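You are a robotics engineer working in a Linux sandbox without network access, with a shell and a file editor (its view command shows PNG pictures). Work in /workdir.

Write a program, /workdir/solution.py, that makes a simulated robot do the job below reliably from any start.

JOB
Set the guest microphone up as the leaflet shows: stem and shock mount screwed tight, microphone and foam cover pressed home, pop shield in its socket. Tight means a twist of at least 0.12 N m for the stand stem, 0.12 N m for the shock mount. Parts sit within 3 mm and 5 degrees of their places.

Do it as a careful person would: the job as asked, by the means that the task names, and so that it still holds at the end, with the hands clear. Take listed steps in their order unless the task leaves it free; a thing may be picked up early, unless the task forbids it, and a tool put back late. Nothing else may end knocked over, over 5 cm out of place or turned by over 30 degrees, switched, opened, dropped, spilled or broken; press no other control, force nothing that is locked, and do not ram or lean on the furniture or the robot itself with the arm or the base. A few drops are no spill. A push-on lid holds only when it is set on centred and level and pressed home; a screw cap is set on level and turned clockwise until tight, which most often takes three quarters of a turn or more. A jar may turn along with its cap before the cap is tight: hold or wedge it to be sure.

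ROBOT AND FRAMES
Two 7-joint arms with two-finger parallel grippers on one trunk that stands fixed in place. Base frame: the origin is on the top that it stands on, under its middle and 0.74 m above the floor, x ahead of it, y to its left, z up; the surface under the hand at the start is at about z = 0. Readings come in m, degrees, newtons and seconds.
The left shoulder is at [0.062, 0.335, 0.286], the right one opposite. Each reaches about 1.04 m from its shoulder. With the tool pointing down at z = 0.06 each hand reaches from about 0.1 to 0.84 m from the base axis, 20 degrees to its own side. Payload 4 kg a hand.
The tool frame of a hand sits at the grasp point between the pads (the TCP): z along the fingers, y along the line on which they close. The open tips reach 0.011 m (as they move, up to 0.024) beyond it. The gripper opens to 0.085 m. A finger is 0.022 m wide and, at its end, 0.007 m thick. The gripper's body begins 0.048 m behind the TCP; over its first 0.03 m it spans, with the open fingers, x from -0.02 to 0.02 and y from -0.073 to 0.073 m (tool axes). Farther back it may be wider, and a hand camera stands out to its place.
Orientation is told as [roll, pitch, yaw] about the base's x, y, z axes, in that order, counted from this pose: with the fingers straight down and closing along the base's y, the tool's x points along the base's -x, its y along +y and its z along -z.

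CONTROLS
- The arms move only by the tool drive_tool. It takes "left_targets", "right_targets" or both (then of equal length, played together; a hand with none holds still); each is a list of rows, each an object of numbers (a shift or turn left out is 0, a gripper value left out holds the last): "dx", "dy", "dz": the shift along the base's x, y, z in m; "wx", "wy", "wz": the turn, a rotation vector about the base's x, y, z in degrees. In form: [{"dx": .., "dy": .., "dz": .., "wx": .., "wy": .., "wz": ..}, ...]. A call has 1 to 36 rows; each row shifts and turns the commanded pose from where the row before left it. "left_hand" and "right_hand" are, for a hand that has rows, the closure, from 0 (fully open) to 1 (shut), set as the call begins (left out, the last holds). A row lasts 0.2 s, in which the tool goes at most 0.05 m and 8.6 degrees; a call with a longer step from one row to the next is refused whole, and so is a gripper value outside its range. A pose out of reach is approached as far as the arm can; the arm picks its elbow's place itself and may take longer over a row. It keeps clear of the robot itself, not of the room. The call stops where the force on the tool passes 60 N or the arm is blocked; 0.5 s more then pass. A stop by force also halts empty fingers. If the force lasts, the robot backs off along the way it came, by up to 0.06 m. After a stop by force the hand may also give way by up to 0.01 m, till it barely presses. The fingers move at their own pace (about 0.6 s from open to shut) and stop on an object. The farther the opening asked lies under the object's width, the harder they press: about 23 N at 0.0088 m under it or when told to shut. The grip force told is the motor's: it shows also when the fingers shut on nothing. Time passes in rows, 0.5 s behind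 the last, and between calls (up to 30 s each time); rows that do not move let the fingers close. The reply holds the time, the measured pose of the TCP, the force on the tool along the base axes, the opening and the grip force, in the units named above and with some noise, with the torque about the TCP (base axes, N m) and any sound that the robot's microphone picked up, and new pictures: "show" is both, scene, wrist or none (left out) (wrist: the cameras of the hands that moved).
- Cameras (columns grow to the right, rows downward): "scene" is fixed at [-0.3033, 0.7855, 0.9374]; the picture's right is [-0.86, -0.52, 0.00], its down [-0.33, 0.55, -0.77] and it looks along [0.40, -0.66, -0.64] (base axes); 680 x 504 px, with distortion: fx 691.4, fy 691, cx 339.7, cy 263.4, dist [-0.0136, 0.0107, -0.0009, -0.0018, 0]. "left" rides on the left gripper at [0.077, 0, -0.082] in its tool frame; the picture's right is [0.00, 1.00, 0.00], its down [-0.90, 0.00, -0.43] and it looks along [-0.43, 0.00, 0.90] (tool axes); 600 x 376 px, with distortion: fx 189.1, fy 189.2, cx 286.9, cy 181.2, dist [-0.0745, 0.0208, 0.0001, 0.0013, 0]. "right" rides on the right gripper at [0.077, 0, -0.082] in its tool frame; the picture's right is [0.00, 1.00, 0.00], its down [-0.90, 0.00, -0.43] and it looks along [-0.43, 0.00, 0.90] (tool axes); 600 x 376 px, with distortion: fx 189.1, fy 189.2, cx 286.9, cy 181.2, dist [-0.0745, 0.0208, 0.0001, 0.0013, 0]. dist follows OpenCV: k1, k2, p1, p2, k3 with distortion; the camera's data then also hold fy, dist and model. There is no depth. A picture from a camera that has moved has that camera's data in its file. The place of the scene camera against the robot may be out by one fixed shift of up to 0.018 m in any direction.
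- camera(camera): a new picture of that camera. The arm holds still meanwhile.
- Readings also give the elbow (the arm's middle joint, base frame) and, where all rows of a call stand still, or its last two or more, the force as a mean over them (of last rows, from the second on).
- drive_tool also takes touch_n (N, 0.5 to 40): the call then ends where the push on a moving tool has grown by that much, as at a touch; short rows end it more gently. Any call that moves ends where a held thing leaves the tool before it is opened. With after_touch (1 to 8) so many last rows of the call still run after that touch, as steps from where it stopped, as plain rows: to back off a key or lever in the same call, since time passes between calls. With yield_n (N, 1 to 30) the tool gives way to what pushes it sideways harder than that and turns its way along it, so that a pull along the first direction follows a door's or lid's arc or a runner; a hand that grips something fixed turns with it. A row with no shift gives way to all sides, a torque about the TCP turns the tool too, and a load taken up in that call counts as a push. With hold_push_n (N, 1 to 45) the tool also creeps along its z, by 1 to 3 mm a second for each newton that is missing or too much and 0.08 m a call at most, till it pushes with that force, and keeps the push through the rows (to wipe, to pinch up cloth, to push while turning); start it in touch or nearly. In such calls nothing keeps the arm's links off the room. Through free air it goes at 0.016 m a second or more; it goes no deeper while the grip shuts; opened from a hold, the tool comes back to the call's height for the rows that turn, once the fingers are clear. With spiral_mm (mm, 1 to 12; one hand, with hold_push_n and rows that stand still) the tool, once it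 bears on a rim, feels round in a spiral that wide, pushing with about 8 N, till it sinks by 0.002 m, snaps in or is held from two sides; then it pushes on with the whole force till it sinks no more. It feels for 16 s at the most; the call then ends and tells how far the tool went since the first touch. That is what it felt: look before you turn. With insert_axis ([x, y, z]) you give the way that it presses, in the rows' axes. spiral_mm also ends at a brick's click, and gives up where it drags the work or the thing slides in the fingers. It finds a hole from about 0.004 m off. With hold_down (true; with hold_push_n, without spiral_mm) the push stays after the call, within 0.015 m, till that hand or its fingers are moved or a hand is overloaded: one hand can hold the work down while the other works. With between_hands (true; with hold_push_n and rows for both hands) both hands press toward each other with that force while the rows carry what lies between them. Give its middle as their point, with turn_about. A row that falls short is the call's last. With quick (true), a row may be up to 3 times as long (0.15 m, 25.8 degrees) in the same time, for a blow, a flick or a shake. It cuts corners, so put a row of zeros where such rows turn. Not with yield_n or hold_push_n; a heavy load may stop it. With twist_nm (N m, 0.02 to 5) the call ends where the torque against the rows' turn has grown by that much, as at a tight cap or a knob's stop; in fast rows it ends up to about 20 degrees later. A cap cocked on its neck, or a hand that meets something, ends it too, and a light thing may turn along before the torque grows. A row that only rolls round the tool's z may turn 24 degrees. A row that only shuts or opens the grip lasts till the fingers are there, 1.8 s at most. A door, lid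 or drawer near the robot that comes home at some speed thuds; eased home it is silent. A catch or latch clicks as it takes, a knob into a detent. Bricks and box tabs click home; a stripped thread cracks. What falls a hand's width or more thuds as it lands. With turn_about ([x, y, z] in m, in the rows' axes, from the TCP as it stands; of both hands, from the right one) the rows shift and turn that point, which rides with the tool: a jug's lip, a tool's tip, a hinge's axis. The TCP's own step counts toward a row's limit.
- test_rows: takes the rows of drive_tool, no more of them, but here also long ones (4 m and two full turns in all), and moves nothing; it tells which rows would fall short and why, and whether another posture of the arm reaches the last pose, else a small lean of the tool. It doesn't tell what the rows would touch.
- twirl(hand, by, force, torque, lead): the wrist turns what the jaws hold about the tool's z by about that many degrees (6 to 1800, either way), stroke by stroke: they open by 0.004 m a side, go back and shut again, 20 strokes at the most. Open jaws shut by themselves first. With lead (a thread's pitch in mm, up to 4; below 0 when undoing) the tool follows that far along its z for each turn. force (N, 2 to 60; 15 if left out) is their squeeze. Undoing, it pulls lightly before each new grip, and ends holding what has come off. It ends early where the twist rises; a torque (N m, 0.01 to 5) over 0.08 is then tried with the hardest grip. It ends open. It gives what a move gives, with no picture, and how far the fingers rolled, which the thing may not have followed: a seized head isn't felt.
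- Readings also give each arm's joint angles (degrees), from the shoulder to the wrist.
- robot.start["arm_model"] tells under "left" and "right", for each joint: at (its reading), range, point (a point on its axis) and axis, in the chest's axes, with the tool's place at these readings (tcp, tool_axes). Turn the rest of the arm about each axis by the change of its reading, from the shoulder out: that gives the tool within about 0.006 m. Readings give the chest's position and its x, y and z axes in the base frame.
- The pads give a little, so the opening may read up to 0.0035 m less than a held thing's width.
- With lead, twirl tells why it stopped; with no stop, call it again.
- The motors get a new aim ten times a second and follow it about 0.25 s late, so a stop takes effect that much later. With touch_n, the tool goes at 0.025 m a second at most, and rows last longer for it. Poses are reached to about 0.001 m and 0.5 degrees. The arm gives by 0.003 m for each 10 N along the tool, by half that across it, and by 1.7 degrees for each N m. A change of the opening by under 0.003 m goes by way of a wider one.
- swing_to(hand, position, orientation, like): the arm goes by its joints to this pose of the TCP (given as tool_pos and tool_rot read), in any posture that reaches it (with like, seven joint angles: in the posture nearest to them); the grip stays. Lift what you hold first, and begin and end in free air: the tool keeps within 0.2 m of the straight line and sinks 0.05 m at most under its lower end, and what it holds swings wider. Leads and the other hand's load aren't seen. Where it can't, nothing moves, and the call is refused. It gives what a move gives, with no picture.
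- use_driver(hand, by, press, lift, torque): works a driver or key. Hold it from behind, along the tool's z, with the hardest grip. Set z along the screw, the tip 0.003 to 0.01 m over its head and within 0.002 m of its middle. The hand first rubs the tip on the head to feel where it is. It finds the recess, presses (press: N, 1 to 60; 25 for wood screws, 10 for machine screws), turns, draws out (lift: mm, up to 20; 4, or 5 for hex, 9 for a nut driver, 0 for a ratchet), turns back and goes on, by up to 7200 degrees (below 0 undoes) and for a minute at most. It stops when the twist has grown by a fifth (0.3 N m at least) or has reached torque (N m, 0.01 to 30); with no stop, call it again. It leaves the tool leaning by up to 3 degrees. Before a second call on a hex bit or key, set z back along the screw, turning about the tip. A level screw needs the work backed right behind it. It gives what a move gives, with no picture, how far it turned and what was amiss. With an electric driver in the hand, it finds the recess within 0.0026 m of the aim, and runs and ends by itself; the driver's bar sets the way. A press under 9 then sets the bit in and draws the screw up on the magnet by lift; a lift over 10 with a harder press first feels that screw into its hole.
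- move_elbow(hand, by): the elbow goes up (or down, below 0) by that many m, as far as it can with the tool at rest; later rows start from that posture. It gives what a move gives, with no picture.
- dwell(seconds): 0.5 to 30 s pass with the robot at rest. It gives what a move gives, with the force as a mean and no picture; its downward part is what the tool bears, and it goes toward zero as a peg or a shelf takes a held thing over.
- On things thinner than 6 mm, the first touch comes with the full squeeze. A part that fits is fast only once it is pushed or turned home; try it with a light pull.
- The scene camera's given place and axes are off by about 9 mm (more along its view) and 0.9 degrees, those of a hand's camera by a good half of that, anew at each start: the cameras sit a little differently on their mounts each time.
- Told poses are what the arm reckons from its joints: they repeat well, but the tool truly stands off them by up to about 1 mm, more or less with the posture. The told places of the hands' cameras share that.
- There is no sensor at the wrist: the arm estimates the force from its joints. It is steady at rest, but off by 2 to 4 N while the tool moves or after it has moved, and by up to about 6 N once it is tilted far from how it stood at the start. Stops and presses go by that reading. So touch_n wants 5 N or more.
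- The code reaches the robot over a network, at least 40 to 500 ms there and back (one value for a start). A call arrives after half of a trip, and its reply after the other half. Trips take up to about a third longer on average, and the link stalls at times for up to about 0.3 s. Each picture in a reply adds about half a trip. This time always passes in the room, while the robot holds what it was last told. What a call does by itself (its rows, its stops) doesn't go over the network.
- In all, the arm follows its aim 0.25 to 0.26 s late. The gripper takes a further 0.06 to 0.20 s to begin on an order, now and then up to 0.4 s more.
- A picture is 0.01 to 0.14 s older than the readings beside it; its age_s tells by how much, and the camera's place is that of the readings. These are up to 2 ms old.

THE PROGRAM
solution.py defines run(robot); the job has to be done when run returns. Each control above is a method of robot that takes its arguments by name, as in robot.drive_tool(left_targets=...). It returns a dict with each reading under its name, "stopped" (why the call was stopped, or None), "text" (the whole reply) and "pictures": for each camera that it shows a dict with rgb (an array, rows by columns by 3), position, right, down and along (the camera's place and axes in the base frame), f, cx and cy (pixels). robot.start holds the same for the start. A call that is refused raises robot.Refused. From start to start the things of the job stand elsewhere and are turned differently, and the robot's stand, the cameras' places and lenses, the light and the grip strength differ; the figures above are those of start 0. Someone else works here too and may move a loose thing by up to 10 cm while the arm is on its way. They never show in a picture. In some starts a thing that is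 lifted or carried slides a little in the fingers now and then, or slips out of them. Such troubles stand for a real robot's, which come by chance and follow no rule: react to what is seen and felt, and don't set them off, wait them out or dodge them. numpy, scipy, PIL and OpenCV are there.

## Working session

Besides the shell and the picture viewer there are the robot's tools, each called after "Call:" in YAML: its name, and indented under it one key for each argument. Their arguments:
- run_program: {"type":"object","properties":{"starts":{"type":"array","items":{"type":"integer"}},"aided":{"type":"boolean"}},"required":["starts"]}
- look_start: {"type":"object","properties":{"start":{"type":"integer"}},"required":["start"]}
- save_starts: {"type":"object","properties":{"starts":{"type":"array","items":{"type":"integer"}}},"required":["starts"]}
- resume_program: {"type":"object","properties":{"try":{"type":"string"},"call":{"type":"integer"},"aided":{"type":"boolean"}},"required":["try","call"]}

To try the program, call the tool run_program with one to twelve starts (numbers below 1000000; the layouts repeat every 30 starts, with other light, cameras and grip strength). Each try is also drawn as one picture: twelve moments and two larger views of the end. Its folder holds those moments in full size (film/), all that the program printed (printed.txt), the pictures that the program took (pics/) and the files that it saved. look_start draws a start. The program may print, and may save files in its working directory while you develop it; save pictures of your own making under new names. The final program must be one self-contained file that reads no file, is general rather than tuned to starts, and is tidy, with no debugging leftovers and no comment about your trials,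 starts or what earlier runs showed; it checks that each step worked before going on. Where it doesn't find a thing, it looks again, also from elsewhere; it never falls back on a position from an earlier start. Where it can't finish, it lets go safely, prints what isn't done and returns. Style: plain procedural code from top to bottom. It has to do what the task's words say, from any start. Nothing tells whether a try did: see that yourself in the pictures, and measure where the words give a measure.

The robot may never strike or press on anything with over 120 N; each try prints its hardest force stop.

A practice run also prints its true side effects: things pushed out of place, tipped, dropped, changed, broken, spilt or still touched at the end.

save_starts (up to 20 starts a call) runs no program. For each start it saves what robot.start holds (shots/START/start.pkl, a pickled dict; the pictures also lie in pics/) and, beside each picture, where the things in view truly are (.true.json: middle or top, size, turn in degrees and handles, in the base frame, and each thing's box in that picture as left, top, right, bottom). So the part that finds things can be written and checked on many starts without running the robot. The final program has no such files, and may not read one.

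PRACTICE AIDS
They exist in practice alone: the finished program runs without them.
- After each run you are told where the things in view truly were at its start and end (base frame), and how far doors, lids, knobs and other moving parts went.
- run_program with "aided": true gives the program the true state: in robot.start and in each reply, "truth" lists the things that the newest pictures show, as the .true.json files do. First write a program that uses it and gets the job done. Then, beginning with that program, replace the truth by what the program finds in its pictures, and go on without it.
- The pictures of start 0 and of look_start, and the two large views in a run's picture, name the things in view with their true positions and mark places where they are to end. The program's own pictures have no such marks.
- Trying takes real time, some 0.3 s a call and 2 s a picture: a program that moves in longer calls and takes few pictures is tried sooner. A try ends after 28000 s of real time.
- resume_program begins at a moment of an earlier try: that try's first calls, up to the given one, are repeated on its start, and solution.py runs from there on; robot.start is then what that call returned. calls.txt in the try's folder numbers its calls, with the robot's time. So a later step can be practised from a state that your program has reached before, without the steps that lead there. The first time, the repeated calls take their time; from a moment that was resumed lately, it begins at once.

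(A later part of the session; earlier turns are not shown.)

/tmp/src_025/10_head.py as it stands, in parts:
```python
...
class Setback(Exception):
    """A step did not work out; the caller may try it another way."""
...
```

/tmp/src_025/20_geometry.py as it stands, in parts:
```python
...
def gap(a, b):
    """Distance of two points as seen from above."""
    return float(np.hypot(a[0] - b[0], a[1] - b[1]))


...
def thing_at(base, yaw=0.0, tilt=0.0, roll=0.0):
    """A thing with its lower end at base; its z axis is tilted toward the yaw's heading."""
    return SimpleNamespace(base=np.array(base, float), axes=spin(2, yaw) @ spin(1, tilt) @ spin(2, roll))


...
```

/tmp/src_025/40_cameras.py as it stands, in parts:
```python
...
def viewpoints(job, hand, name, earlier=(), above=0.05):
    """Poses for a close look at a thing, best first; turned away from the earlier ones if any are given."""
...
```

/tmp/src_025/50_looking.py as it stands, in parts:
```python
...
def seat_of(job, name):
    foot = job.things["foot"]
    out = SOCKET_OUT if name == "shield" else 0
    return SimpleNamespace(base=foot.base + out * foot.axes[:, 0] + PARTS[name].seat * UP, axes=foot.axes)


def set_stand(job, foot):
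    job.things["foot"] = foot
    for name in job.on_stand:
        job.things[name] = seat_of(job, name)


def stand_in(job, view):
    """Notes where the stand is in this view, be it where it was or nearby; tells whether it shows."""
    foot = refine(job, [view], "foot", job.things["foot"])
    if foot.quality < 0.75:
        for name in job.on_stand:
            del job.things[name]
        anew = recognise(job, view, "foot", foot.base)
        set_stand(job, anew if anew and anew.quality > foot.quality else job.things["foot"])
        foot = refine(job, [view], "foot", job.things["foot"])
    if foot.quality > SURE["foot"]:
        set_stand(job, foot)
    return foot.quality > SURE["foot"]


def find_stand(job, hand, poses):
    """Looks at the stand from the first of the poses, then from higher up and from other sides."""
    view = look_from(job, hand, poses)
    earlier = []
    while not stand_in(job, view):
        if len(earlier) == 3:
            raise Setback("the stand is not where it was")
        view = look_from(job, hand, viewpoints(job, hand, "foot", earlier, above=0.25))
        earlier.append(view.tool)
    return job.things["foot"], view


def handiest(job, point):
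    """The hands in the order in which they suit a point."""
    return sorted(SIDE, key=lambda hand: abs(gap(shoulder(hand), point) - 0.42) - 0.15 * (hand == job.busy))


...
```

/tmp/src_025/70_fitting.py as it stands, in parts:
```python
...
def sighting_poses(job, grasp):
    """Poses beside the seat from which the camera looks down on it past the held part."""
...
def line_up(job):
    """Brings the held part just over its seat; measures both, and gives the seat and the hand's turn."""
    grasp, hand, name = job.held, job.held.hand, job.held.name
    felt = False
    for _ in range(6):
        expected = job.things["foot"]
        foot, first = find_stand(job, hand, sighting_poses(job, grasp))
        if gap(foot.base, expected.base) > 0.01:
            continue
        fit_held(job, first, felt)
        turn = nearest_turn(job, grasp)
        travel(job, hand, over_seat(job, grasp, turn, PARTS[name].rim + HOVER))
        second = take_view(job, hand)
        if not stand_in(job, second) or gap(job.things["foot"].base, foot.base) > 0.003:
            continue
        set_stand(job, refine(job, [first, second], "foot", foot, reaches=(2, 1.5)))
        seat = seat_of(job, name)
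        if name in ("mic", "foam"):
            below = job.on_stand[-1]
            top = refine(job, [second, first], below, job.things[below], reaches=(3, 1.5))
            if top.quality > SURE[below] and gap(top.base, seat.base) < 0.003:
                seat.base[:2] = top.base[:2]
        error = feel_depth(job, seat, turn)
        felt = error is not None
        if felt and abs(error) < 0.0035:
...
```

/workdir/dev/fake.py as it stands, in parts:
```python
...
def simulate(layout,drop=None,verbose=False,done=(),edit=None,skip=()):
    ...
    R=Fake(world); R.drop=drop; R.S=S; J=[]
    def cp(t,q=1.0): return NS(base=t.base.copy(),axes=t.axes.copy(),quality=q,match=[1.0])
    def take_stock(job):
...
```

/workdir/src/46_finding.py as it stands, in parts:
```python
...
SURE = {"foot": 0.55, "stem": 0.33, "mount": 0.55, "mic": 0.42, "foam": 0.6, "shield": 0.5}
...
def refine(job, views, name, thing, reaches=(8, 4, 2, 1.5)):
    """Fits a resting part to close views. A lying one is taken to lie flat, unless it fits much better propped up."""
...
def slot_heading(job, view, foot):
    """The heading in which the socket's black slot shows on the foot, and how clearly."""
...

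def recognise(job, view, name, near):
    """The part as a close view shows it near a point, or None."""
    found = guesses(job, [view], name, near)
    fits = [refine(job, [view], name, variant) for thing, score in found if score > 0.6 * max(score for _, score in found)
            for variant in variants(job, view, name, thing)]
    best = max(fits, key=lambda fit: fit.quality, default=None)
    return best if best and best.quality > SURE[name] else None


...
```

```bash
cd /workdir; python - <<'E'
p='src/46_finding.py'; s=open(p).read()
s=s.replace('''def recognise(job''','''def fit_foot(job, view, foot):
    """Fits the foot to a close view. Its heading is read off the slot, and kept where that doesn't show."""
    fit = refine(job, [view], "foot", foot)
    yaw, clearness = slot_heading(job, view, fit)
    if clearness > 0.5:
        fit = refine(job, [view], "foot", thing_at(fit.base, yaw), reaches=(2, 1.5))
    else:
        fit.axes = foot.axes
    fit.slot_shows = clearness > 0.5
    return fit


def recognise(job''')
open(p,'w').write(s)
p='src/50_looking.py'; s=open(p).read()
a=s.index("def stand_in"); b=s.index("def find_stand")
s=s[:a]+'''def stand_in(job, view):
    """Notes where the stand is in this view, be it where it was or nearby; tells whether it shows."""
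    known = job.things["foot"]
    foot = fit_foot(job, view, known)
    if foot.quality < 0.75:
        for name in job.on_stand:
            del job.things[name]
        anew = SimpleNamespace(base=(recognise(job, view, "foot", known.base) or known).base, axes=known.axes)
        set_stand(job, anew)
        foot = max(foot, fit_foot(job, view, anew), key=lambda fit: fit.quality)
    set_stand(job, foot if foot.quality > SURE["foot"] else known)
    return foot.quality > SURE["foot"]


'''+s[b:]
s=s.replace('''def handiest(job''','''def find_socket(job, hand):
    """Looks at the stand from one side after the other until the socket's slot shows."""
    earlier = [job.aim[hand]]
    for _ in range(4):
        foot, view = find_stand(job, hand, viewpoints(job, hand, "foot", earlier))
        if foot.slot_shows:
            return
        earlier.append(view.tool)
    raise Setback("the socket does not show")


def handiest(job''')
open(p,'w').write(s)
p='src/70_fitting.py'; s=open(p).read()
s=s.replace('''    felt = False
    for _ in range(6):
        expected = job.things["foot"]
        foot, first = find_stand(job, hand, sighting_poses(job, grasp))
        if gap(foot.base, expected.base) > 0.01:
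            continue
''','''    felt, socket_known = False, name != "shield"
    for _ in range(6):
        expected = seat_of(job, name)
        foot, first = find_stand(job, hand, sighting_poses(job, grasp))
        if not (socket_known or foot.slot_shows):
            find_socket(job, hand)
            socket_known = True
            continue
        if gap(seat_of(job, name).base, expected.base) > 0.01:
            continue
''')
s=s.replace('''        set_stand(job, refine(job, [first, second], "foot", foot, reaches=(2, 1.5)))
''','''        set_stand(job, foot if name == "shield" else refine(job, [first, second], "foot", foot, reaches=(2, 1.5)))
''')
open(p,'w').write(s)
p='dev/fake.py'; s=open(p).read()
s=s.replace("quality=q,match=[1.0])","quality=q,match=[1.0],slot_shows=True)")
open(p,'w').write(s)
E
f() { sed -E 's/; the commanded.*//' | cut -c1-200; }; grep -nE '^>|^!!|= (recognise|guess_place|take|fit_held)' runs/025_start26/log.txt | sed -n '/install mount/,$p' | head -44 | f; echo; grep -nE '^>|^!!|= (recognise|guess_place|take|fit_held)' runs/025_start12/log.txt | sed -n '/install mount/,/install mic/p' | head -48 | f
```

```text
486:> install mount
487:>> fetch mount
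488:>>> locate mount
500:  = recognise mount mid[0.0693,0.198,0.0272] z0.0272 y127.1 t90.0 q0.76 TRUE [0.068,0.197,0.027] y37.0 t90 z-0.012 cpu0.7
501:>>> take mount
509:  = take mount held mount base[0.0366,-0.0,-0.0105] axis[-0.966,0.0,0.257] mid[0.069,0.1977,0.0727] z0.0726 y126.7 t89.9 q-1.00 TRUE [0.07,0.196,0.049] y3.0 t46 z0.004 cpu0.9
510:>>> set_down
512:  = fit_held held mount base[0.0455,0.0005,0.0073] axis[-0.965,0.0,0.263] mid[0.0712,0.194,0.0526] z0.0528 y126.7 t90.4 q-1.00 TRUE [0.07,0.196,0.048] y3.0 t46 z0.004 cpu0.4
515:  = fit_held held mount base[0.0434,0.0007,0.0222] axis[-0.965,0.0,0.263] mid[0.2373,0.2787,0.0481] z0.0481 y-150.0 t90.0 q-1.00 TRUE [0.24,0.281,0.058] y86.0 t46 z0.013 cpu0.2
520:>>> locate mount
524:  = recognise mount None cpu1.0
528:  = recognise mount None cpu0.8
533:  = recognise mount None cpu1.0
534:>>>> survey
560:  = guess_place mount mid[0.245,0.2489,0.0272] z0.0272 y-24.0 t90.0 q-1.00 TRUE [0.25,0.272,0.025] y61.0 t54 z-0.013 cpu1.5
563:  = recognise mount None cpu0.6
567:  = recognise mount None cpu0.6
571:  = recognise mount None cpu0.6
572:>>>> survey
597:  = guess_place mount mid[0.4263,-0.8031,0.0272] z0.0272 y36.0 t90.0 q-1.00 TRUE [0.25,0.272,0.025] y61.0 t54 z-0.013 cpu1.8
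600:  = recognise mount None cpu0.3
605:  = recognise mount None cpu0.2
606:!! SETBACK in locate mount : the mount was not found
607:> regain_footing
608:> install mount
609:>> fetch mount
610:>>> locate mount
614:  = recognise mount None cpu0.3
618:  = recognise mount None cpu0.2
622:  = recognise mount None cpu0.2
623:>>>> survey
647:  = guess_place mount mid[0.25,0.2656,0.0272] z0.0272 y120.0 t90.0 q-1.00 TRUE [0.25,0.272,0.025] y61.0 t54 z-0.013 cpu0.9
650:  = recognise mount None cpu1.0
654:  = recognise mount None cpu0.5
658:  = recognise mount None cpu1.0
659:>>>> survey
684:  = guess_place mount None cpu0.9
685:>>>> survey
709:  = guess_place mount None cpu1.1
710:>>>> survey
734:  = guess_place mount None cpu0.9
735:!! SETBACK in locate mount : the mount was not found
736:> regain_footing
737:> install mount

196:> install mount
197:>> fetch mount
198:>>> locate mount
201:  = recognise mount None cpu1.2
204:  = recognise mount None cpu0.8
208:  = recognise mount None cpu0.8
209:>>>> survey
235:  = guess_place mount mid[0.279,0.3951,0.0272] z0.0272 y156.0 t90.0 q-1.00 TRUE [0.266,0.36,0.036] y90.0 t0 z0.012 cpu2.1
238:  = recognise mount None cpu1.2
242:  = recognise mount None cpu1.0
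245:  = recognise mount None cpu0.9
246:>>>> survey
272:  = guess_place mount None cpu1.2
273:>>>> survey
297:  = guess_place mount None cpu1.9
298:>>>> survey
322:  = guess_place mount None cpu1.8
323:!! SETBACK in locate mount : the mount was not found
324:> regain_footing
325:> install mount
326:>> fetch mount
327:>>> locate mount
328:>>>> survey
352:  = guess_place mount mid[0.272,0.364,0.024] z0.0000 y0.0 t0.0 q-1.00 TRUE [0.266,0.36,0.036] y90.0 t0 z0.012 cpu1.4
355:  = recognise mount mid[0.2668,0.3598,0.036] z0.0120 y0.0 t0.0 q0.96 TRUE [0.266,0.36,0.036] y90.0 t0 z0.012 cpu1.2
356:>>> take mount
365:  = take mount held mount base[0.0107,-0.0,0.0381] axis[-0.257,0.0,-0.966] mid[0.2678,0.3597,0.0811] z0.0571 y-0.0 t0.1 q-1.00 TRUE [0.267,0.359,0.081] y90.0 t1 z0.057 cpu0.9
366:>> line_up
370:  = fit_held held mount base[0.0107,-0.0,0.0376] axis[-0.257,0.0,-0.966] mid[0.1226,0.1634,0.1537] z0.1297 y-76.8 t0.1 q-1.00 TRUE [0.122,0.164,0.153] y13.0 t1 z0.129 cpu0.7
378:  = fit_held held mount base[0.0114,-0.0004,0.0381] axis[-0.276,0.0,-0.961] mid[0.1497,0.0986,0.1261] z0.1021 y-76.7 t1.2 q-1.00 TRUE [0.149,0.099,0.126] y13.0 t1 z0.102 cpu0.6
380:>> feel_in
384:  = fit_held held mount base[0.0117,-0.0002,0.0376] axis[-0.276,0.0,-0.961] mid[0.155,0.1019,0.1168] z0.0928 y-76.7 t0.2 q-1.00 TRUE [0.154,0.103,0.116] y13.0 t0 z0.092 cpu0.6
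387:>> screw_tight mount
388:>>> hover_over mount
426:> install mic
```

```bash
cd /workdir && ls && ls src dev && wc -l src/*.py
```

```text
dev
layouts.txt
pics
runs
shots
solution.py
src
start0
dev:
__pycache__
build.py
cal.pkl
cal.py
cam.py
col.pkl
col.py
d1.py
d2.py
d3.py
d4.py
data.py
f1.py
f2.py
f3.py
f4.py
fake.py
feet.pkl
h1.py
h2.py
h3.py
h4.py
h5.py
h6.py
held.pkl
hook.py
kin.py
lg.sh
lib.py
lint.py
mkstocks.py
mont.py
new_old.py
p1.py
p2.py
p3.py
par.sh
pk.py
s1.py
s2.py
s3.py
s4.py
seg.sh
shape.py
shape2.py
stocks.pkl
sum.sh
t1.py
t2.py
t3.py
t4.py
trace.py
tri.py
truth.py
v1.py
v2.py
v3.py
v4.py
v5.py
v6.py
y1.py
y2.py
y3.py
y4.py

src:
10_head.py
20_geometry.py
30_motion.py
40_cameras.py
44_outlines.py
46_finding.py
50_looking.py
60_handling.py
70_fitting.py
   80 src/10_head.py
  233 src/20_geometry.py
  311 src/30_motion.py
  124 src/40_cameras.py
  142 src/44_outlines.py
  337 src/46_finding.py
  159 src/50_looking.py
  310 src/60_handling.py
  339 src/70_fitting.py
 2035 total
```

```bash
cd /workdir && cat src/10_head.py src/20_geometry.py src/30_motion.py
```

```text
"""Sets up the guest microphone: stem, shock mount, microphone, foam cover, pop shield.

A pose of a hand is [x, y, z, yaw, lean, roll] (m, degrees). With all angles zero the
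fingers point down and close along y; a positive lean lifts the hand camera's side.
"""
import contextlib
import functools
import itertools
import re
from types import SimpleNamespace

import cv2
import numpy as np
from scipy.ndimage import uniform_filter1d
from scipy.optimize import least_squares
from scipy.spatial.distance import cdist
from scipy.spatial.transform import Rotation

SIDE = {"left": 1, "right": -1}
OTHER = {"left": "right", "right": "left"}
UP = np.array([0.0, 0.0, 1.0])
FINGERS_DOWN = np.diag([-1.0, 1.0, -1.0])
UPPER_ARM, FOREARM, WRIST_TO_TCP = 0.4207, 0.3143, 0.3095
WIDEST = 0.085

# The parts in the leaflet's order. Heights count from a part's lower end. A part is a stack of round,
# convex sections, each a list of (height, radius); paint tells its colour between two heights. grip is
# the height at which the TCP takes it, and width what the fingers then measure. Over the table, its lower
# end first meets its place at rim, has surely found the way in at bite, and is home at seat.
PARTS = {
    "foot": SimpleNamespace(
        sections=[[(0, 0.066), (0.002, 0.0678), (0.008, 0.0675), (0.021, 0.014)],
                  [(0.021, 0.013), (0.026, 0.013)], [(0.026, 0.005), (0.038, 0.005)]],
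        paint=[(0, 0.037, "dark")]),
    "stem": SimpleNamespace(
        sections=[[(0, 0.0112), (0.03, 0.0115), (0.054, 0.0115), (0.06, 0.0111)], [(0.06, 0.005), (0.072, 0.005)]],
        paint=[(0, 0.0715, "steel")], grip=0.045, width=0.0226, rim=0.038, bite=0.035, seat=0.026),
    "mount": SimpleNamespace(
        sections=[[(0, 0.0124), (0.016, 0.0124)], [(0.016, 0.016), (0.048, 0.016)], [(0.0317, 0.0272), (0.046, 0.0272)]],
        paint=[(0, 0.048, "dark")], grip=0.038, width=0.054, rim=0.098, bite=0.095, seat=0.086),
    "mic": SimpleNamespace(
        sections=[[(0, 0.0123), (0.03, 0.0123)],
                  [(0.03, 0.012), (0.0415, 0.0183), (0.075, 0.0188), (0.1114, 0.0188), (0.115, 0.0157)]],
        paint=[(0, 0.074, "blue"), (0.074, 0.115, "steel")], grip=0.095, width=0.0373, rim=0.134, bite=0.125, seat=0.1065),
    "foam": SimpleNamespace(
        sections=[[(0, 0.0264), (0.003, 0.027), (0.04, 0.027), (0.0464, 0.0253), (0.0506, 0.021), (0.054, 0.012)]],
        paint=[(0, 0.054, "orange")], grip=0.034, width=0.054, rim=0.2215, bite=0.209, seat=0.182),
    "shield": SimpleNamespace(
        sections=[[(0, 0.005), (0.024, 0.005)], [(0.024, 0.0083), (0.064, 0.0083)], [(0.064, 0.003), (0.15, 0.003)]],
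        paint=[(0.025, 0.064, "dark"), (0.151, 0.23, "dark")], grip=0.21, width=0.01, rim=0.036, bite=0.026, seat=0.012),
}
SCREWED = ("stem", "mount")
LINES = {"stem": [(0.03, 0.0115), (0.054, 0.0115)], "mic": [(0.074, 0.0188), (0.115, 0.0157)], "foam": [],
         "mount": [(0.046, 0.0245), (0.046, 0.0272), (0.048, 0.0135), (0.048, 0.016)], "shield": [(0.024, 0.0083)]}
LYING_GRIPS = {"stem": [(0.045, 0.0226), (0.03, 0.0226), (0.012, 0.0226)], "mount": [(0.038, 0.054)],
               "mic": [(0.095, 0.0373), (0.065, 0.0373), (0.018, 0.0246)], "foam": [(0.034, 0.054), (0.02, 0.054)],
               "shield": [(0.046, 0.0166), (0.085, 0.006), (0.12, 0.006)]}
DISC_HEIGHT, DISC_RADIUS, DISC_HALF = 0.19, 0.04, 0.005
SOCKET_OUT, SOCKET_TOP, SOCKET_HALF, SLOT_HALF = 0.062, 0.036, (0.0104, 0.0137), (0.0035, 0.0064)
BOARD_TOP, PEG_TOP, RING_TOP, RING_OUT = 0.012, 0.023, 0.037, 0.1
LEAFLET_WIDTH, LEAFLET_DEPTH, LEAFLET_HEIGHT = 0.42, 0.193, 0.265

# Colours as ranges of log brightness, log red/green and log green/blue, each against the table top's.
COLOURS = {
    "table": [(-0.55, 0.6), (-0.05, 0.05), (-0.05, 0.065)],
    "wood": [(-1.8, 0.0), (0.13, 0.46), (0.11, 0.6)],
    "orange": [(-1.9, 0.1), (0.47, 0.9), (0.6, 1.4)],
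    "blue": [(-1.9, 0.0), (-0.9, -0.13), (-0.9, -0.2)],
    "dark": [(-9.0, -0.85), (-0.3, 1.5), (-0.5, 0.08)],
    "steel": [(-1.3, 0.0), (-0.13, 0.14), (-0.26, 0.12)],
    "paper": [(-0.55, 0.7), (-0.1, 0.03), (-0.2, -0.042)],
}


class Setback(Exception):
    """A step did not work out; the caller may try it another way."""


class Slip(Exception):
    """The held part has left the fingers."""
# ---------------------------------------------------------------- geometry


def wrap(degrees):
    return (degrees + 180.0) % 360.0 - 180.0


def unit(vector):
    return vector / np.linalg.norm(vector, axis=-1, keepdims=True)


def heading(degrees):
    return np.array([np.cos(np.radians(degrees)), np.sin(np.radians(degrees)), 0.0])


def bearing(vector):
    return float(np.degrees(np.arctan2(vector[1], vector[0])))


def gap(a, b):
    """Distance of two points as seen from above."""
    return float(np.hypot(a[0] - b[0], a[1] - b[1]))


def spin(axis, degrees):
    """Rotation matrix about the x (0), y (1) or z (2) axis."""
    c, s = np.cos(np.radians(degrees)), np.sin(np.radians(degrees))
    i, j = (axis + 1) % 3, (axis + 2) % 3
    matrix = np.eye(3)
    matrix[i, i], matrix[i, j], matrix[j, i], matrix[j, j] = c, -s, s, c
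    return matrix


def tool_axes(pose):
    return spin(2, pose[3]) @ spin(0, pose[5]) @ spin(1, pose[4]) @ FINGERS_DOWN


def pose_of(position, axes):
    yaw, roll, lean = Rotation.from_matrix(axes @ FINGERS_DOWN).as_euler("ZXY", degrees=True)
    return np.array([*position, yaw, lean, roll])


def raised(pose, by):
    return np.array(pose, float) + [0, 0, by, 0, 0, 0]


def backed_off(pose, by):
    return np.array(pose, float) - [*(by * tool_axes(pose)[:, 2]), 0, 0, 0]


def slant_of(pose):
    """The angle between the fingers and straight down."""
    return float(np.degrees(np.arccos(np.clip(-tool_axes(pose)[2, 2], -1, 1))))


def chain(a, b, radius, end_radius=None):
    """Balls [x, y, z, r] along a rod from a to b."""
    end_radius = radius if end_radius is None else end_radius
    count = int(np.linalg.norm(np.subtract(b, a)) / (0.7 * min(radius, end_radius))) + 2
    return np.linspace([*a, radius], [*b, end_radius], count)


def placed(balls, position, axes):
    return np.column_stack([balls[:, :3] @ axes.T + position, balls[:, 3]])


def lowest(balls, pose=None):
    """The height of the lowest point of balls, which ride with the tool if a pose is given."""
    balls = balls if pose is None else placed(balls, pose[:3], tool_axes(pose))
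    return float((balls[:, 2] - balls[:, 3]).min())


def rooms_between(balls, others):
    """For each of the balls, the room between it and the nearest of the others."""
    return (cdist(balls[:, :3], others[:, :3]) - balls[:, 3:] - others[:, 3]).min(axis=1)


def room_between(balls, others):
    return float(rooms_between(balls, others).min())


# ---------------------------------------------------------------- the robot's body


def shoulder(hand):
    return np.array([0.06, 0.33 * SIDE[hand], 0.2858])


def posture(hand, pose):
    """Joint angles, elbow and wrist with the elbow up; None outside the joints' comfortable range."""
    axes = tool_axes(pose)
    wrist = pose[:3] - WRIST_TO_TCP * axes[:, 2]
    reach = wrist - shoulder(hand)
    span, out = np.linalg.norm(reach), np.hypot(reach[0], reach[1])
    if not 0.255 < span < 0.722 or out < 0.09:
        return None
    pan = bearing(reach)
    bend = np.degrees(np.arccos((span**2 - UPPER_ARM**2 - FOREARM**2) / (2 * UPPER_ARM * FOREARM)))
    lift = np.degrees(np.arctan2(out, reach[2])
                      - np.arccos((span**2 + UPPER_ARM**2 - FOREARM**2) / (2 * span * UPPER_ARM)))
    rest = (spin(2, pan) @ spin(1, lift + bend)).T @ axes @ spin(2, 180)
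    twist, flex = bearing(rest[:, 2]), np.degrees(np.arccos(np.clip(rest[2, 2], -1, 1)))
    roll = bearing([-rest[2, 0], rest[2, 1]])
    if abs(pan) > 160 or abs(twist) > 140 or not 12 < flex < 113 or abs(roll) > 165:
        return None
    side = SIDE[hand]
    joints = [-side * pan, lift, 0.0, bend, side * twist, flex, side * roll]
    elbow = shoulder(hand) + UPPER_ARM * (spin(2, pan) @ spin(1, lift))[:, 2]
    return SimpleNamespace(joints=joints, elbow=elbow, wrist=wrist)


def tip_reach(opening):
    """How far the finger tips stand beyond the TCP."""
    return np.sqrt(0.057**2 - (opening / 2 - 0.004) ** 2) - 0.0328


def hand_balls(opening):
    """The fingers, gripper body, camera and wrist as balls in the tool frame."""
    half, tip = opening / 2, tip_reach(opening)
    balls = [(0.077, 0, -0.092, 0.028), (0.045, 0, -0.115, 0.025)]
    balls += [(0.062, y, -0.155, 0.024) for y in (-0.028, 0, 0.028)]
    balls += [(0, 0, -0.092, 0.04)] + [(0, 0, z, 0.047) for z in np.arange(-0.13, -0.32, -0.035)]
    for s in (-1, 1):
        balls += [(x, s * (half + 0.0035), tip - back, 0.004)
                  for x in (-0.007, 0.007) for back in (0.004, 0.012, 0.02)]
        balls += [(0, s * (half + 0.007), tip - 0.032, 0.011), (0, s * (half + 0.012), tip - 0.048, 0.015),
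                  (0, s * (0.044 + 0.12 * opening), -0.052, 0.019), (0, s * 0.04, -0.075, 0.022),
                  (0, s * 0.015, -0.068, 0.02)]
    return np.array(balls)


@functools.cache
def fixed_balls():
    """The mast with its bracket, and the two arms' columns."""
    parts = [chain([0, 0, 0.02], [0, 0, 0.04], 0.052), chain([0, 0, 0.05], [0, 0, 0.1], 0.03),
             chain([-0.1, 0, 0.103], [0.055, 0, 0.103], 0.03), chain([0, 0, 0.11], [-0.17, 0, 0.8], 0.025)]
    for hand in SIDE:
        foot = shoulder(hand) * [1, 1, 0]
        parts += [chain(foot, foot + 0.08 * UP, 0.048), chain(foot + 0.1 * UP, foot + 0.16 * UP, 0.048),
                  chain(foot + 0.2 * UP, shoulder(hand), 0.055, 0.068)]
    return np.vstack(parts)


def arm_at(hand, pose, opening, elbow=None):
    """An arm, hand included, at a pose; with the elbow up unless its place is given."""
    elbow = posture(hand, pose).elbow if elbow is None else np.array(elbow)
    return np.vstack([chain(shoulder(hand), elbow, 0.062), chain(elbow, backed_off(pose, WRIST_TO_TCP)[:3], 0.056),
                      placed(hand_balls(opening), pose[:3], tool_axes(pose))])


def arm_balls(job, hand):
    """An arm as it stands now."""
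    return arm_at(hand, where(job, hand), opening_of(job, hand), job.now[hand + "_elbow"])


# ---------------------------------------------------------------- the things on the table


def thing_at(base, yaw=0.0, tilt=0.0, roll=0.0):
    """A thing with its lower end at base; its z axis is tilted toward the yaw's heading."""
    return SimpleNamespace(base=np.array(base, float), axes=spin(2, yaw) @ spin(1, tilt) @ spin(2, roll))


def stands(thing):
    return thing.axes[2, 2] > 0.98


def length_of(name):
    return DISC_HEIGHT + DISC_RADIUS if name == "shield" else max(section[-1][0] for section in PARTS[name].sections)


def radius_at(name, z):
    return max(np.interp(z, *np.transpose(section), left=0, right=0) for section in PARTS[name].sections)


def middle_of(name, thing):
    return thing.base + thing.axes[:, 2] * length_of(name) / 2


def ring(count):
    angles = np.linspace(0, 2 * np.pi, count, endpoint=False)
    return np.column_stack([np.cos(angles), np.sin(angles), 0 * angles])


@functools.cache
def part_balls(name):
    """A part as balls in its own frame."""
    top = np.vstack(PARTS[name].sections)[:, 0].max()
    balls = []
    for z in np.linspace(0.002 if name == "foot" else 0.005, top - 0.005, int(top / 0.011) + 1):
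        radius = radius_at(name, z)
        size = min(radius, 0.0115 if radius < 0.012 else 0.007)
        balls += [(*point, size) for point in ring(int((radius - size) * 550) + 1) * (radius - size) + z * UP]
    if name == "foot":
        balls += [(SOCKET_OUT, y, z, 0.011) for y in (-0.008, 0.008) for z in (0.012, 0.026)]
    if name == "shield":
        balls += [(0, r * y, DISC_HEIGHT + r * z, 0.0055) for r in (0.017, 0.035) for y, z, _ in ring(int(r * 700))]
    return np.array(balls)


def balls_of(name, thing):
    return placed(part_balls(name), thing.base, thing.axes)


def leaflet_points(leaflet, across, up):
    """Points of the leaflet's face; across runs from -1 to 1, up from 0 to 1."""
    local = np.stack([up * LEAFLET_DEPTH, across * LEAFLET_WIDTH / 2, up * LEAFLET_HEIGHT], axis=-1)
    return local @ leaflet.axes.T + leaflet.base


def held_thing(job):
    """The held part in the base frame."""
    pose = where(job, job.held.hand)
    return SimpleNamespace(base=pose[:3] + tool_axes(pose) @ job.held.base, axes=tool_axes(pose) @ job.held.axes)


def robot_balls(job, hand):
    """The rest of the robot, as a hand meets it: the other arm is parked, unless it is waiting with a part."""
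    other = OTHER[hand]
    arm = arm_balls(job, other) if job.waiting == other else arm_at(other, park_poses(other)[-1], 0)
    return np.vstack([fixed_balls(), arm + [0, 0, 0, 0.01], *job.berths[hand]])


def obstacle_balls(job, hand, leave_out=()):
    """All that a hand has to keep off."""
    parts = [robot_balls(job, hand), job.boards, job.wall]
    if job.held and job.held.hand == OTHER[hand] == job.waiting:
        parts.append(balls_of(job.held.name, held_thing(job)))
    parts += [balls_of(name, thing) for name, thing in job.things.items() if name not in leave_out]
    if job.leaflet:
        face = leaflet_points(job.leaflet, *np.meshgrid(np.linspace(-1, 1, 18), np.linspace(0, 1, 14))).reshape(-1, 3)
        parts.append(np.column_stack([face, np.full(len(face), 0.018)]))
    return np.vstack(parts)
# ---------------------------------------------------------------- moving

CRUISE = 0.085


def where(job, hand):
    """The pose that the arm reads; job.aim holds the one it was last told."""
    axes = Rotation.from_euler("xyz", job.now[hand + "_tool_rot"], degrees=True).as_matrix()
    return pose_of(job.now[hand + "_tool_pos"], axes @ FINGERS_DOWN)


def opening_of(job, hand):
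    return job.now[hand + "_opening"]


def closure_for(opening):
    return float(np.clip(1 - opening / WIDEST, 0, 1))


def command(job, control, **arguments):
    """Calls a control of the robot and keeps its readings."""
    try:
        reply = getattr(job.robot, control)(**arguments)
    except job.robot.Refused as refusal:
        raise Setback(f"{control} was refused: {refusal}") from refusal
    if "left_tool_pos" in reply:
        job.now = reply
        job.heard += str(reply.get("heard", ""))
    if control in ("twirl", "swing_to"):
        job.aim[arguments["hand"]] = where(job, arguments["hand"])
    return reply


def rows_along(poses):
    rows = []
    for a, b in zip(poses, poses[1:]):
        turn = Rotation.from_matrix(tool_axes(b) @ tool_axes(a).T).as_rotvec(degrees=True)
        rows.append(dict(zip(("dx", "dy", "dz", "wx", "wy", "wz"), map(float, [*(b - a)[:3], *turn]))))
    return rows


def fell_short(reply):
    return any("out of reach" in key for key in reply)


def drive(job, hand, poses, **options):
    """Drives one hand through the poses (the first is where it is), up to the first stop."""
    rows = rows_along(poses)
    for first in range(0, len(rows), 36):
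        reply = command(job, "drive_tool", **{hand + "_targets": rows[first:first + 36]}, **options)
        if reply["stopped"] or fell_short(reply):
            poses = [where(job, hand)]
            break
    job.aim[hand] = np.array(poses[-1], float)
    if job.held and opening_of(job, job.held.hand) < max(job.held.width - 0.005, 0.002):
        raise Slip(f"the {job.held.name} slipped out of the fingers")
    return reply


def hold(job, hand, rows=1, **options):
    return drive(job, hand, [job.aim[hand]] * (rows + 1), **options)


def set_fingers(job, hand, opening):
    hold(job, hand, 2, **{hand + "_hand": closure_for(opening)})
    return opening_of(job, hand)


def straight(start, goal, step=0.03):
    """Poses on the straight way, at most a row apart."""
    change = np.array(goal, float) - start
    change[3] = wrap(change[3])
    count = int(max(np.linalg.norm(change[:3]) / step, np.linalg.norm(change[3:]) / 6)) + 1
    return list(np.linspace(start, start + change, count + 1))


def follow(job, hand, poses):
    reply = drive(job, hand, poses)
    if reply["stopped"] or fell_short(reply):
        raise Setback(f"the {hand} arm did not get through: {reply['stopped'] or 'out of reach'}")


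def move(job, hand, goal, step=0.03):
    follow(job, hand, straight(job.aim[hand], goal, step))


def settle(job, hand, goal):
    """Goes to the goal, and once more if the reading is still well off it."""
    move(job, hand, goal, 0.015)
    error = where(job, hand) - goal
    if np.linalg.norm(error[:3]) > 0.0008 or np.abs(wrap(error[3:])).max() > 0.6:
        job.aim[hand] = where(job, hand)
        move(job, hand, goal)


def raise_elbow(job, hand):
    """Brings the elbow back on top, which is the posture that all plans assume."""
    planned = posture(hand, where(job, hand))
    if planned and np.linalg.norm(planned.elbow - job.now[hand + "_elbow"]) > 0.06:
        command(job, "move_elbow", hand=hand, by=0.4)


def in_reach(job, hand, poses):
    """Asks the robot whether the arm can follow these poses from where it stands.

    Where the robot keeps a wider berth round itself than the plan did, later plans do so too.
    """
    poses = [poses[k] for k in np.unique(np.linspace(0, len(poses) - 1, 37).round().astype(int))]
    verdict = command(job, "test_rows", **{hand + "_targets": rows_along(poses)})["text"]
    too_close = re.search(r"row (\d+): the arm would meet", verdict)
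    balls = leading_balls(hand, poses[int(too_close[1])], hand_balls(opening_of(job, hand))) if too_close else None
    if balls is not None:
        robot = robot_balls(job, hand)
        rooms = rooms_between(robot, balls)
        if 0 < rooms.min() < 0.02:
            job.berths[hand].append(robot[rooms.argmin()] + [0, 0, 0, rooms.min() + 0.005])
    return "fall short" not in verdict


def leading_balls(hand, pose, body):
    """The hand (balls in the tool frame) and the forearm at a pose; None if that is out of reach."""
    arm = posture(hand, pose)
    if arm is None:
        return None
    return np.vstack([placed(body, pose[:3], tool_axes(pose)), np.linspace([*arm.elbow, 0.06], [*arm.wrist, 0.056], 6)])


def room_at(hand, pose, body, obstacles):
    """Least room round the hand and the forearm; -1 if out of reach."""
    balls = leading_balls(hand, pose, body)
    if balls is None:
        return -1.0
    low, high = balls[:, :3].min(axis=0) - 0.12, balls[:, :3].max(axis=0) + 0.12
    near = ((obstacles[:, :3] + obstacles[:, 3:] > low) & (obstacles[:, :3] - obstacles[:, 3:] < high)).all(axis=1)
    return min(room_between(balls, obstacles[near]), 0.06) if near.any() else 0.06


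def station_of(hand, pose):
    """A pose as the arm sees it: the wrist's bearing, distance and height from the shoulder, and the hand's angles."""
    wrist, arm = backed_off(pose, WRIST_TO_TCP)[:3] - shoulder(hand), posture(hand, pose)
    wound = 180 - SIDE[hand] * arm.joints[6] if arm else 180
    yaw = wound + wrap(pose[3] - bearing(wrist) - wound)
    return np.array([bearing(wrist), np.hypot(wrist[0], wrist[1]), wrist[2], yaw, *pose[4:]])


def strain(hand, pose):
    """0 where a slanting hand can come and go with ease, 1 and more at the ends of the arm's range."""
    pan, out, z = station_of(hand, pose)[:3]
    return slant_of(pose) / 45 * max(0, (0.33 - np.hypot(out, z)) / 0.075, (0.15 - out) / 0.06, (abs(pan) - 100) / 40)


def pose_at(hand, station):
    """The pose at a station, which is first drawn into the arm's range."""
    pan, out, z, yaw, lean, roll = station
    out = np.clip(out, np.sqrt(max(0.2551**2 - z**2, 0.0901**2)), np.sqrt(max(0.7219**2 - z**2, 0.01)))
    return backed_off([*(shoulder(hand) + out * heading(pan) + z * UP), wrap(pan + yaw), lean, roll], -WRIST_TO_TCP)


def poses_between(hand, a, b):
    """Poses from one station to another, the first left out."""
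    count = int(np.linalg.norm((b - a) * [0.0175 * max(a[1], b[1]), 1, 1, 0.004, 0.005, 0.005]) / 0.03) + 1
    return [pose_at(hand, station) for station in np.linspace(a, b, count + 1)[1:]]


def routes(hand, start, goal, body, obstacles):
    """Free routes to the goal, as poses: the roomy, plain and low ones first."""
    if room_at(hand, goal, body, obstacles) < -0.002:
        return
    a, b = station_of(hand, start), station_of(hand, goal)
    ends = [(pose, room_at(hand, pose, body, obstacles) if posture(hand, pose) else 0, lowest(body, pose))
            for pose in (start, goal)]
    least = min(a[2], b[2])
    if gap(start, goal) > 0.12 or np.abs(wrap(goal - start)[3:]).max() > 30:
        least = max(station[2] + CRUISE - low for station, (_, _, low) in zip((a, b), ends))
    for margin, tries in ((0.035, 100), (0.015, 500), (0.005, 500)):
        free = functools.partial(way_is_free, hand, body, obstacles, ends, margin)
        plain = ([a] + [raised(end, z - end[2]) for end in (a, b) if z > end[2] + 0.002] + [b]
                 for z in np.arange(least, least + 0.4, 0.05))
        for stations in itertools.chain(filter(free, plain), detours(a, b, free, tries)):
            poses = [start] + [pose for pair in zip(stations, stations[1:]) for pose in poses_between(hand, *pair)]
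            yield [start] + [step for pair in zip(poses, poses[1:]) for step in straight(*pair, 0.04)[1:]]


def way_is_free(hand, body, obstacles, ends, margin, stations):
    """Whether the way through the stations keeps a margin; near its ends a route may be as tight and low as they are."""
    poses = [pose for pair in zip(stations, stations[1:]) for pose in poses_between(hand, *pair)]
    for pose in poses[3::7] + poses:
        needed, floor = margin, CRUISE - 0.03
        for end, room, low in ends:
            away = gap(pose, end) + 0.001 * np.abs(wrap(pose - end)[3:]).sum()
            needed, floor = min(needed, room - 0.003 + 0.25 * away), min(floor, low - 0.003 + 0.25 * away)
        if lowest(body, pose) < floor or room_at(hand, pose, body, obstacles) < needed:
            return False
    return True


def detours(a, b, free, tries):
    """Stations from a to b, found by growing a tree of free steps from each end until the two can be joined."""
    scale = np.array([0.009, 1, 1, 0.002, 0.006, 0.008])
    random = np.random.default_rng(0)
    trees = [[[a]], [[b]]]
    for attempt in range(tries):
        own, other = trees[attempt % 2], trees[1 - attempt % 2]
        aim = own[random.integers(len(own))][-1] + (random.normal(0, 0.08, 6) + [0, 0, 0.02, 0, 0, 0]) / scale
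        path = min(own, key=lambda path: np.linalg.norm((path[-1] - aim) * scale))
        step = path[-1] + random.uniform(0.2, 0.8) * (aim - path[-1])
        if free([path[-1], step]):
            own.append(path + [step])
            onward = min(other, key=lambda path: np.linalg.norm((path[-1] - step) * scale))
            if free([step, onward[-1]]):
                stations = (own[-1] + onward[::-1])[::-1 if attempt % 2 else 1]
                kept = [0]
                while kept[-1] < len(stations) - 1:
                    kept.append(next((k for k in range(len(stations) - 1, kept[-1] + 1, -1)
                                      if free([stations[kept[-1]], stations[k]])), kept[-1] + 1))
                yield [stations[k] for k in kept]
                return


def body_of(job, hand):
    balls = hand_balls(WIDEST if hand in job.parked else opening_of(job, hand))
    held = job.held
    return np.vstack([balls, balls_of(held.name, held)]) if held and held.hand == hand else balls


def travel(job, hand, goal, reset=True):
    """Takes the hand, and what it holds, to the goal by a free route."""
    employ(job, hand)
    if reset and abs(job.now[hand + "_joint angles"][2]) > 70:
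        reset_posture(job, hand)
    free_routes = routes(hand, job.aim[hand], np.array(goal, float), body_of(job, hand), obstacle_balls(job, hand))
    poses = None
    for poses in itertools.islice(free_routes, 3):
        if in_reach(job, hand, poses):
            follow(job, hand, poses)
            raise_elbow(job, hand)
            return
    if poses is None or not reset:
        raise Setback(f"no free way for the {hand} hand")
    reset_posture(job, hand)
    travel(job, hand, goal, reset=False)


def swing(job, hand, pose):
    """Goes by the joints to the pose, in the elbow-up posture; for free air only."""
    angles = Rotation.from_matrix(tool_axes(pose) @ FINGERS_DOWN).as_euler("xyz", degrees=True)
    reply = command(job, "swing_to", hand=hand, position=pose[:3].tolist(), orientation=angles.tolist(),
                    like=[float(angle) for angle in posture(hand, pose).joints])
    if reply["stopped"]:
        raise Setback(f"the {hand} arm was stopped: {reply['stopped']}")


def reset_posture(job, hand):
    """Rises to where there is room and untwists an arm whose elbow has wandered."""
    body, obstacles = body_of(job, hand), obstacle_balls(job, hand)
    here = station_of(hand, job.aim[hand])
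    here[2] = max(here[2], 0.36 + 0.4 * max(body[:, 2].max() - 0.03, 0))
    home = np.array([here[0], 0.25, here[2], here[3], 0, 0])
    for pose in poses_between(hand, here, home):
        if room_at(hand, pose, body, obstacles) > 0.055:
            travel(job, hand, pose, reset=False)
            swing(job, hand, pose)
            return
    raise Setback(f"the {hand} hand cannot rise")


def park_poses(hand):
    """The stations of an arm that turns out of the other's way, close round its own column."""
    poses = []
    for angle, out in ((-25, 0.13), (130, 0.13), (135, 0.28)):
        spot = shoulder(hand) + out * heading(SIDE[hand] * angle)
        poses.append(np.array([spot[0], spot[1], 0.42, SIDE[hand] * (angle + 90), 0, 0]))
    return poses


def park(job, hand):
    if hand not in job.parked:
        job.busy = hand
        travel(job, hand, park_poses(hand)[0])
        set_fingers(job, hand, 0)
        for station in park_poses(hand):
            swing(job, hand, station)
        job.parked.add(hand)
        job.busy, job.waiting = job.waiting, None


def employ(job, hand):
    """Makes this hand the one at work: the other is parked, this one comes round."""
    if job.busy == hand:
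        return
    if job.waiting != OTHER[hand]:
        park(job, OTHER[hand])
    if hand in job.parked:
        for station in park_poses(hand)[1::-1]:
            swing(job, hand, station)
        set_fingers(job, hand, WIDEST)
        job.parked.remove(hand)
    job.busy = hand


def unfold(job):
    """Brings both arms from wherever they start to the elbow-up posture over the table."""
    for hand in SIDE:
        pose = job.aim[hand]
        inward = 0.04 * unit((shoulder(hand) - pose[:3]) * [1, 1, 0])
        drive(job, hand, straight(pose, raised(pose, max(0.34 - pose[2], 0.01)) + [*inward, 0, 0, 0]))
    ready = {hand: np.array([0.28, 0.17 * side, 0.4, 0, 0, 0]) for hand, side in SIDE.items()}
    for hand in sorted(SIDE, key=lambda hand: SIDE[hand] * job.aim[hand][1]):
        drive(job, hand, straight(job.aim[hand], ready[hand]))
    for hand in SIDE:
        swing(job, hand, ready[hand])
```

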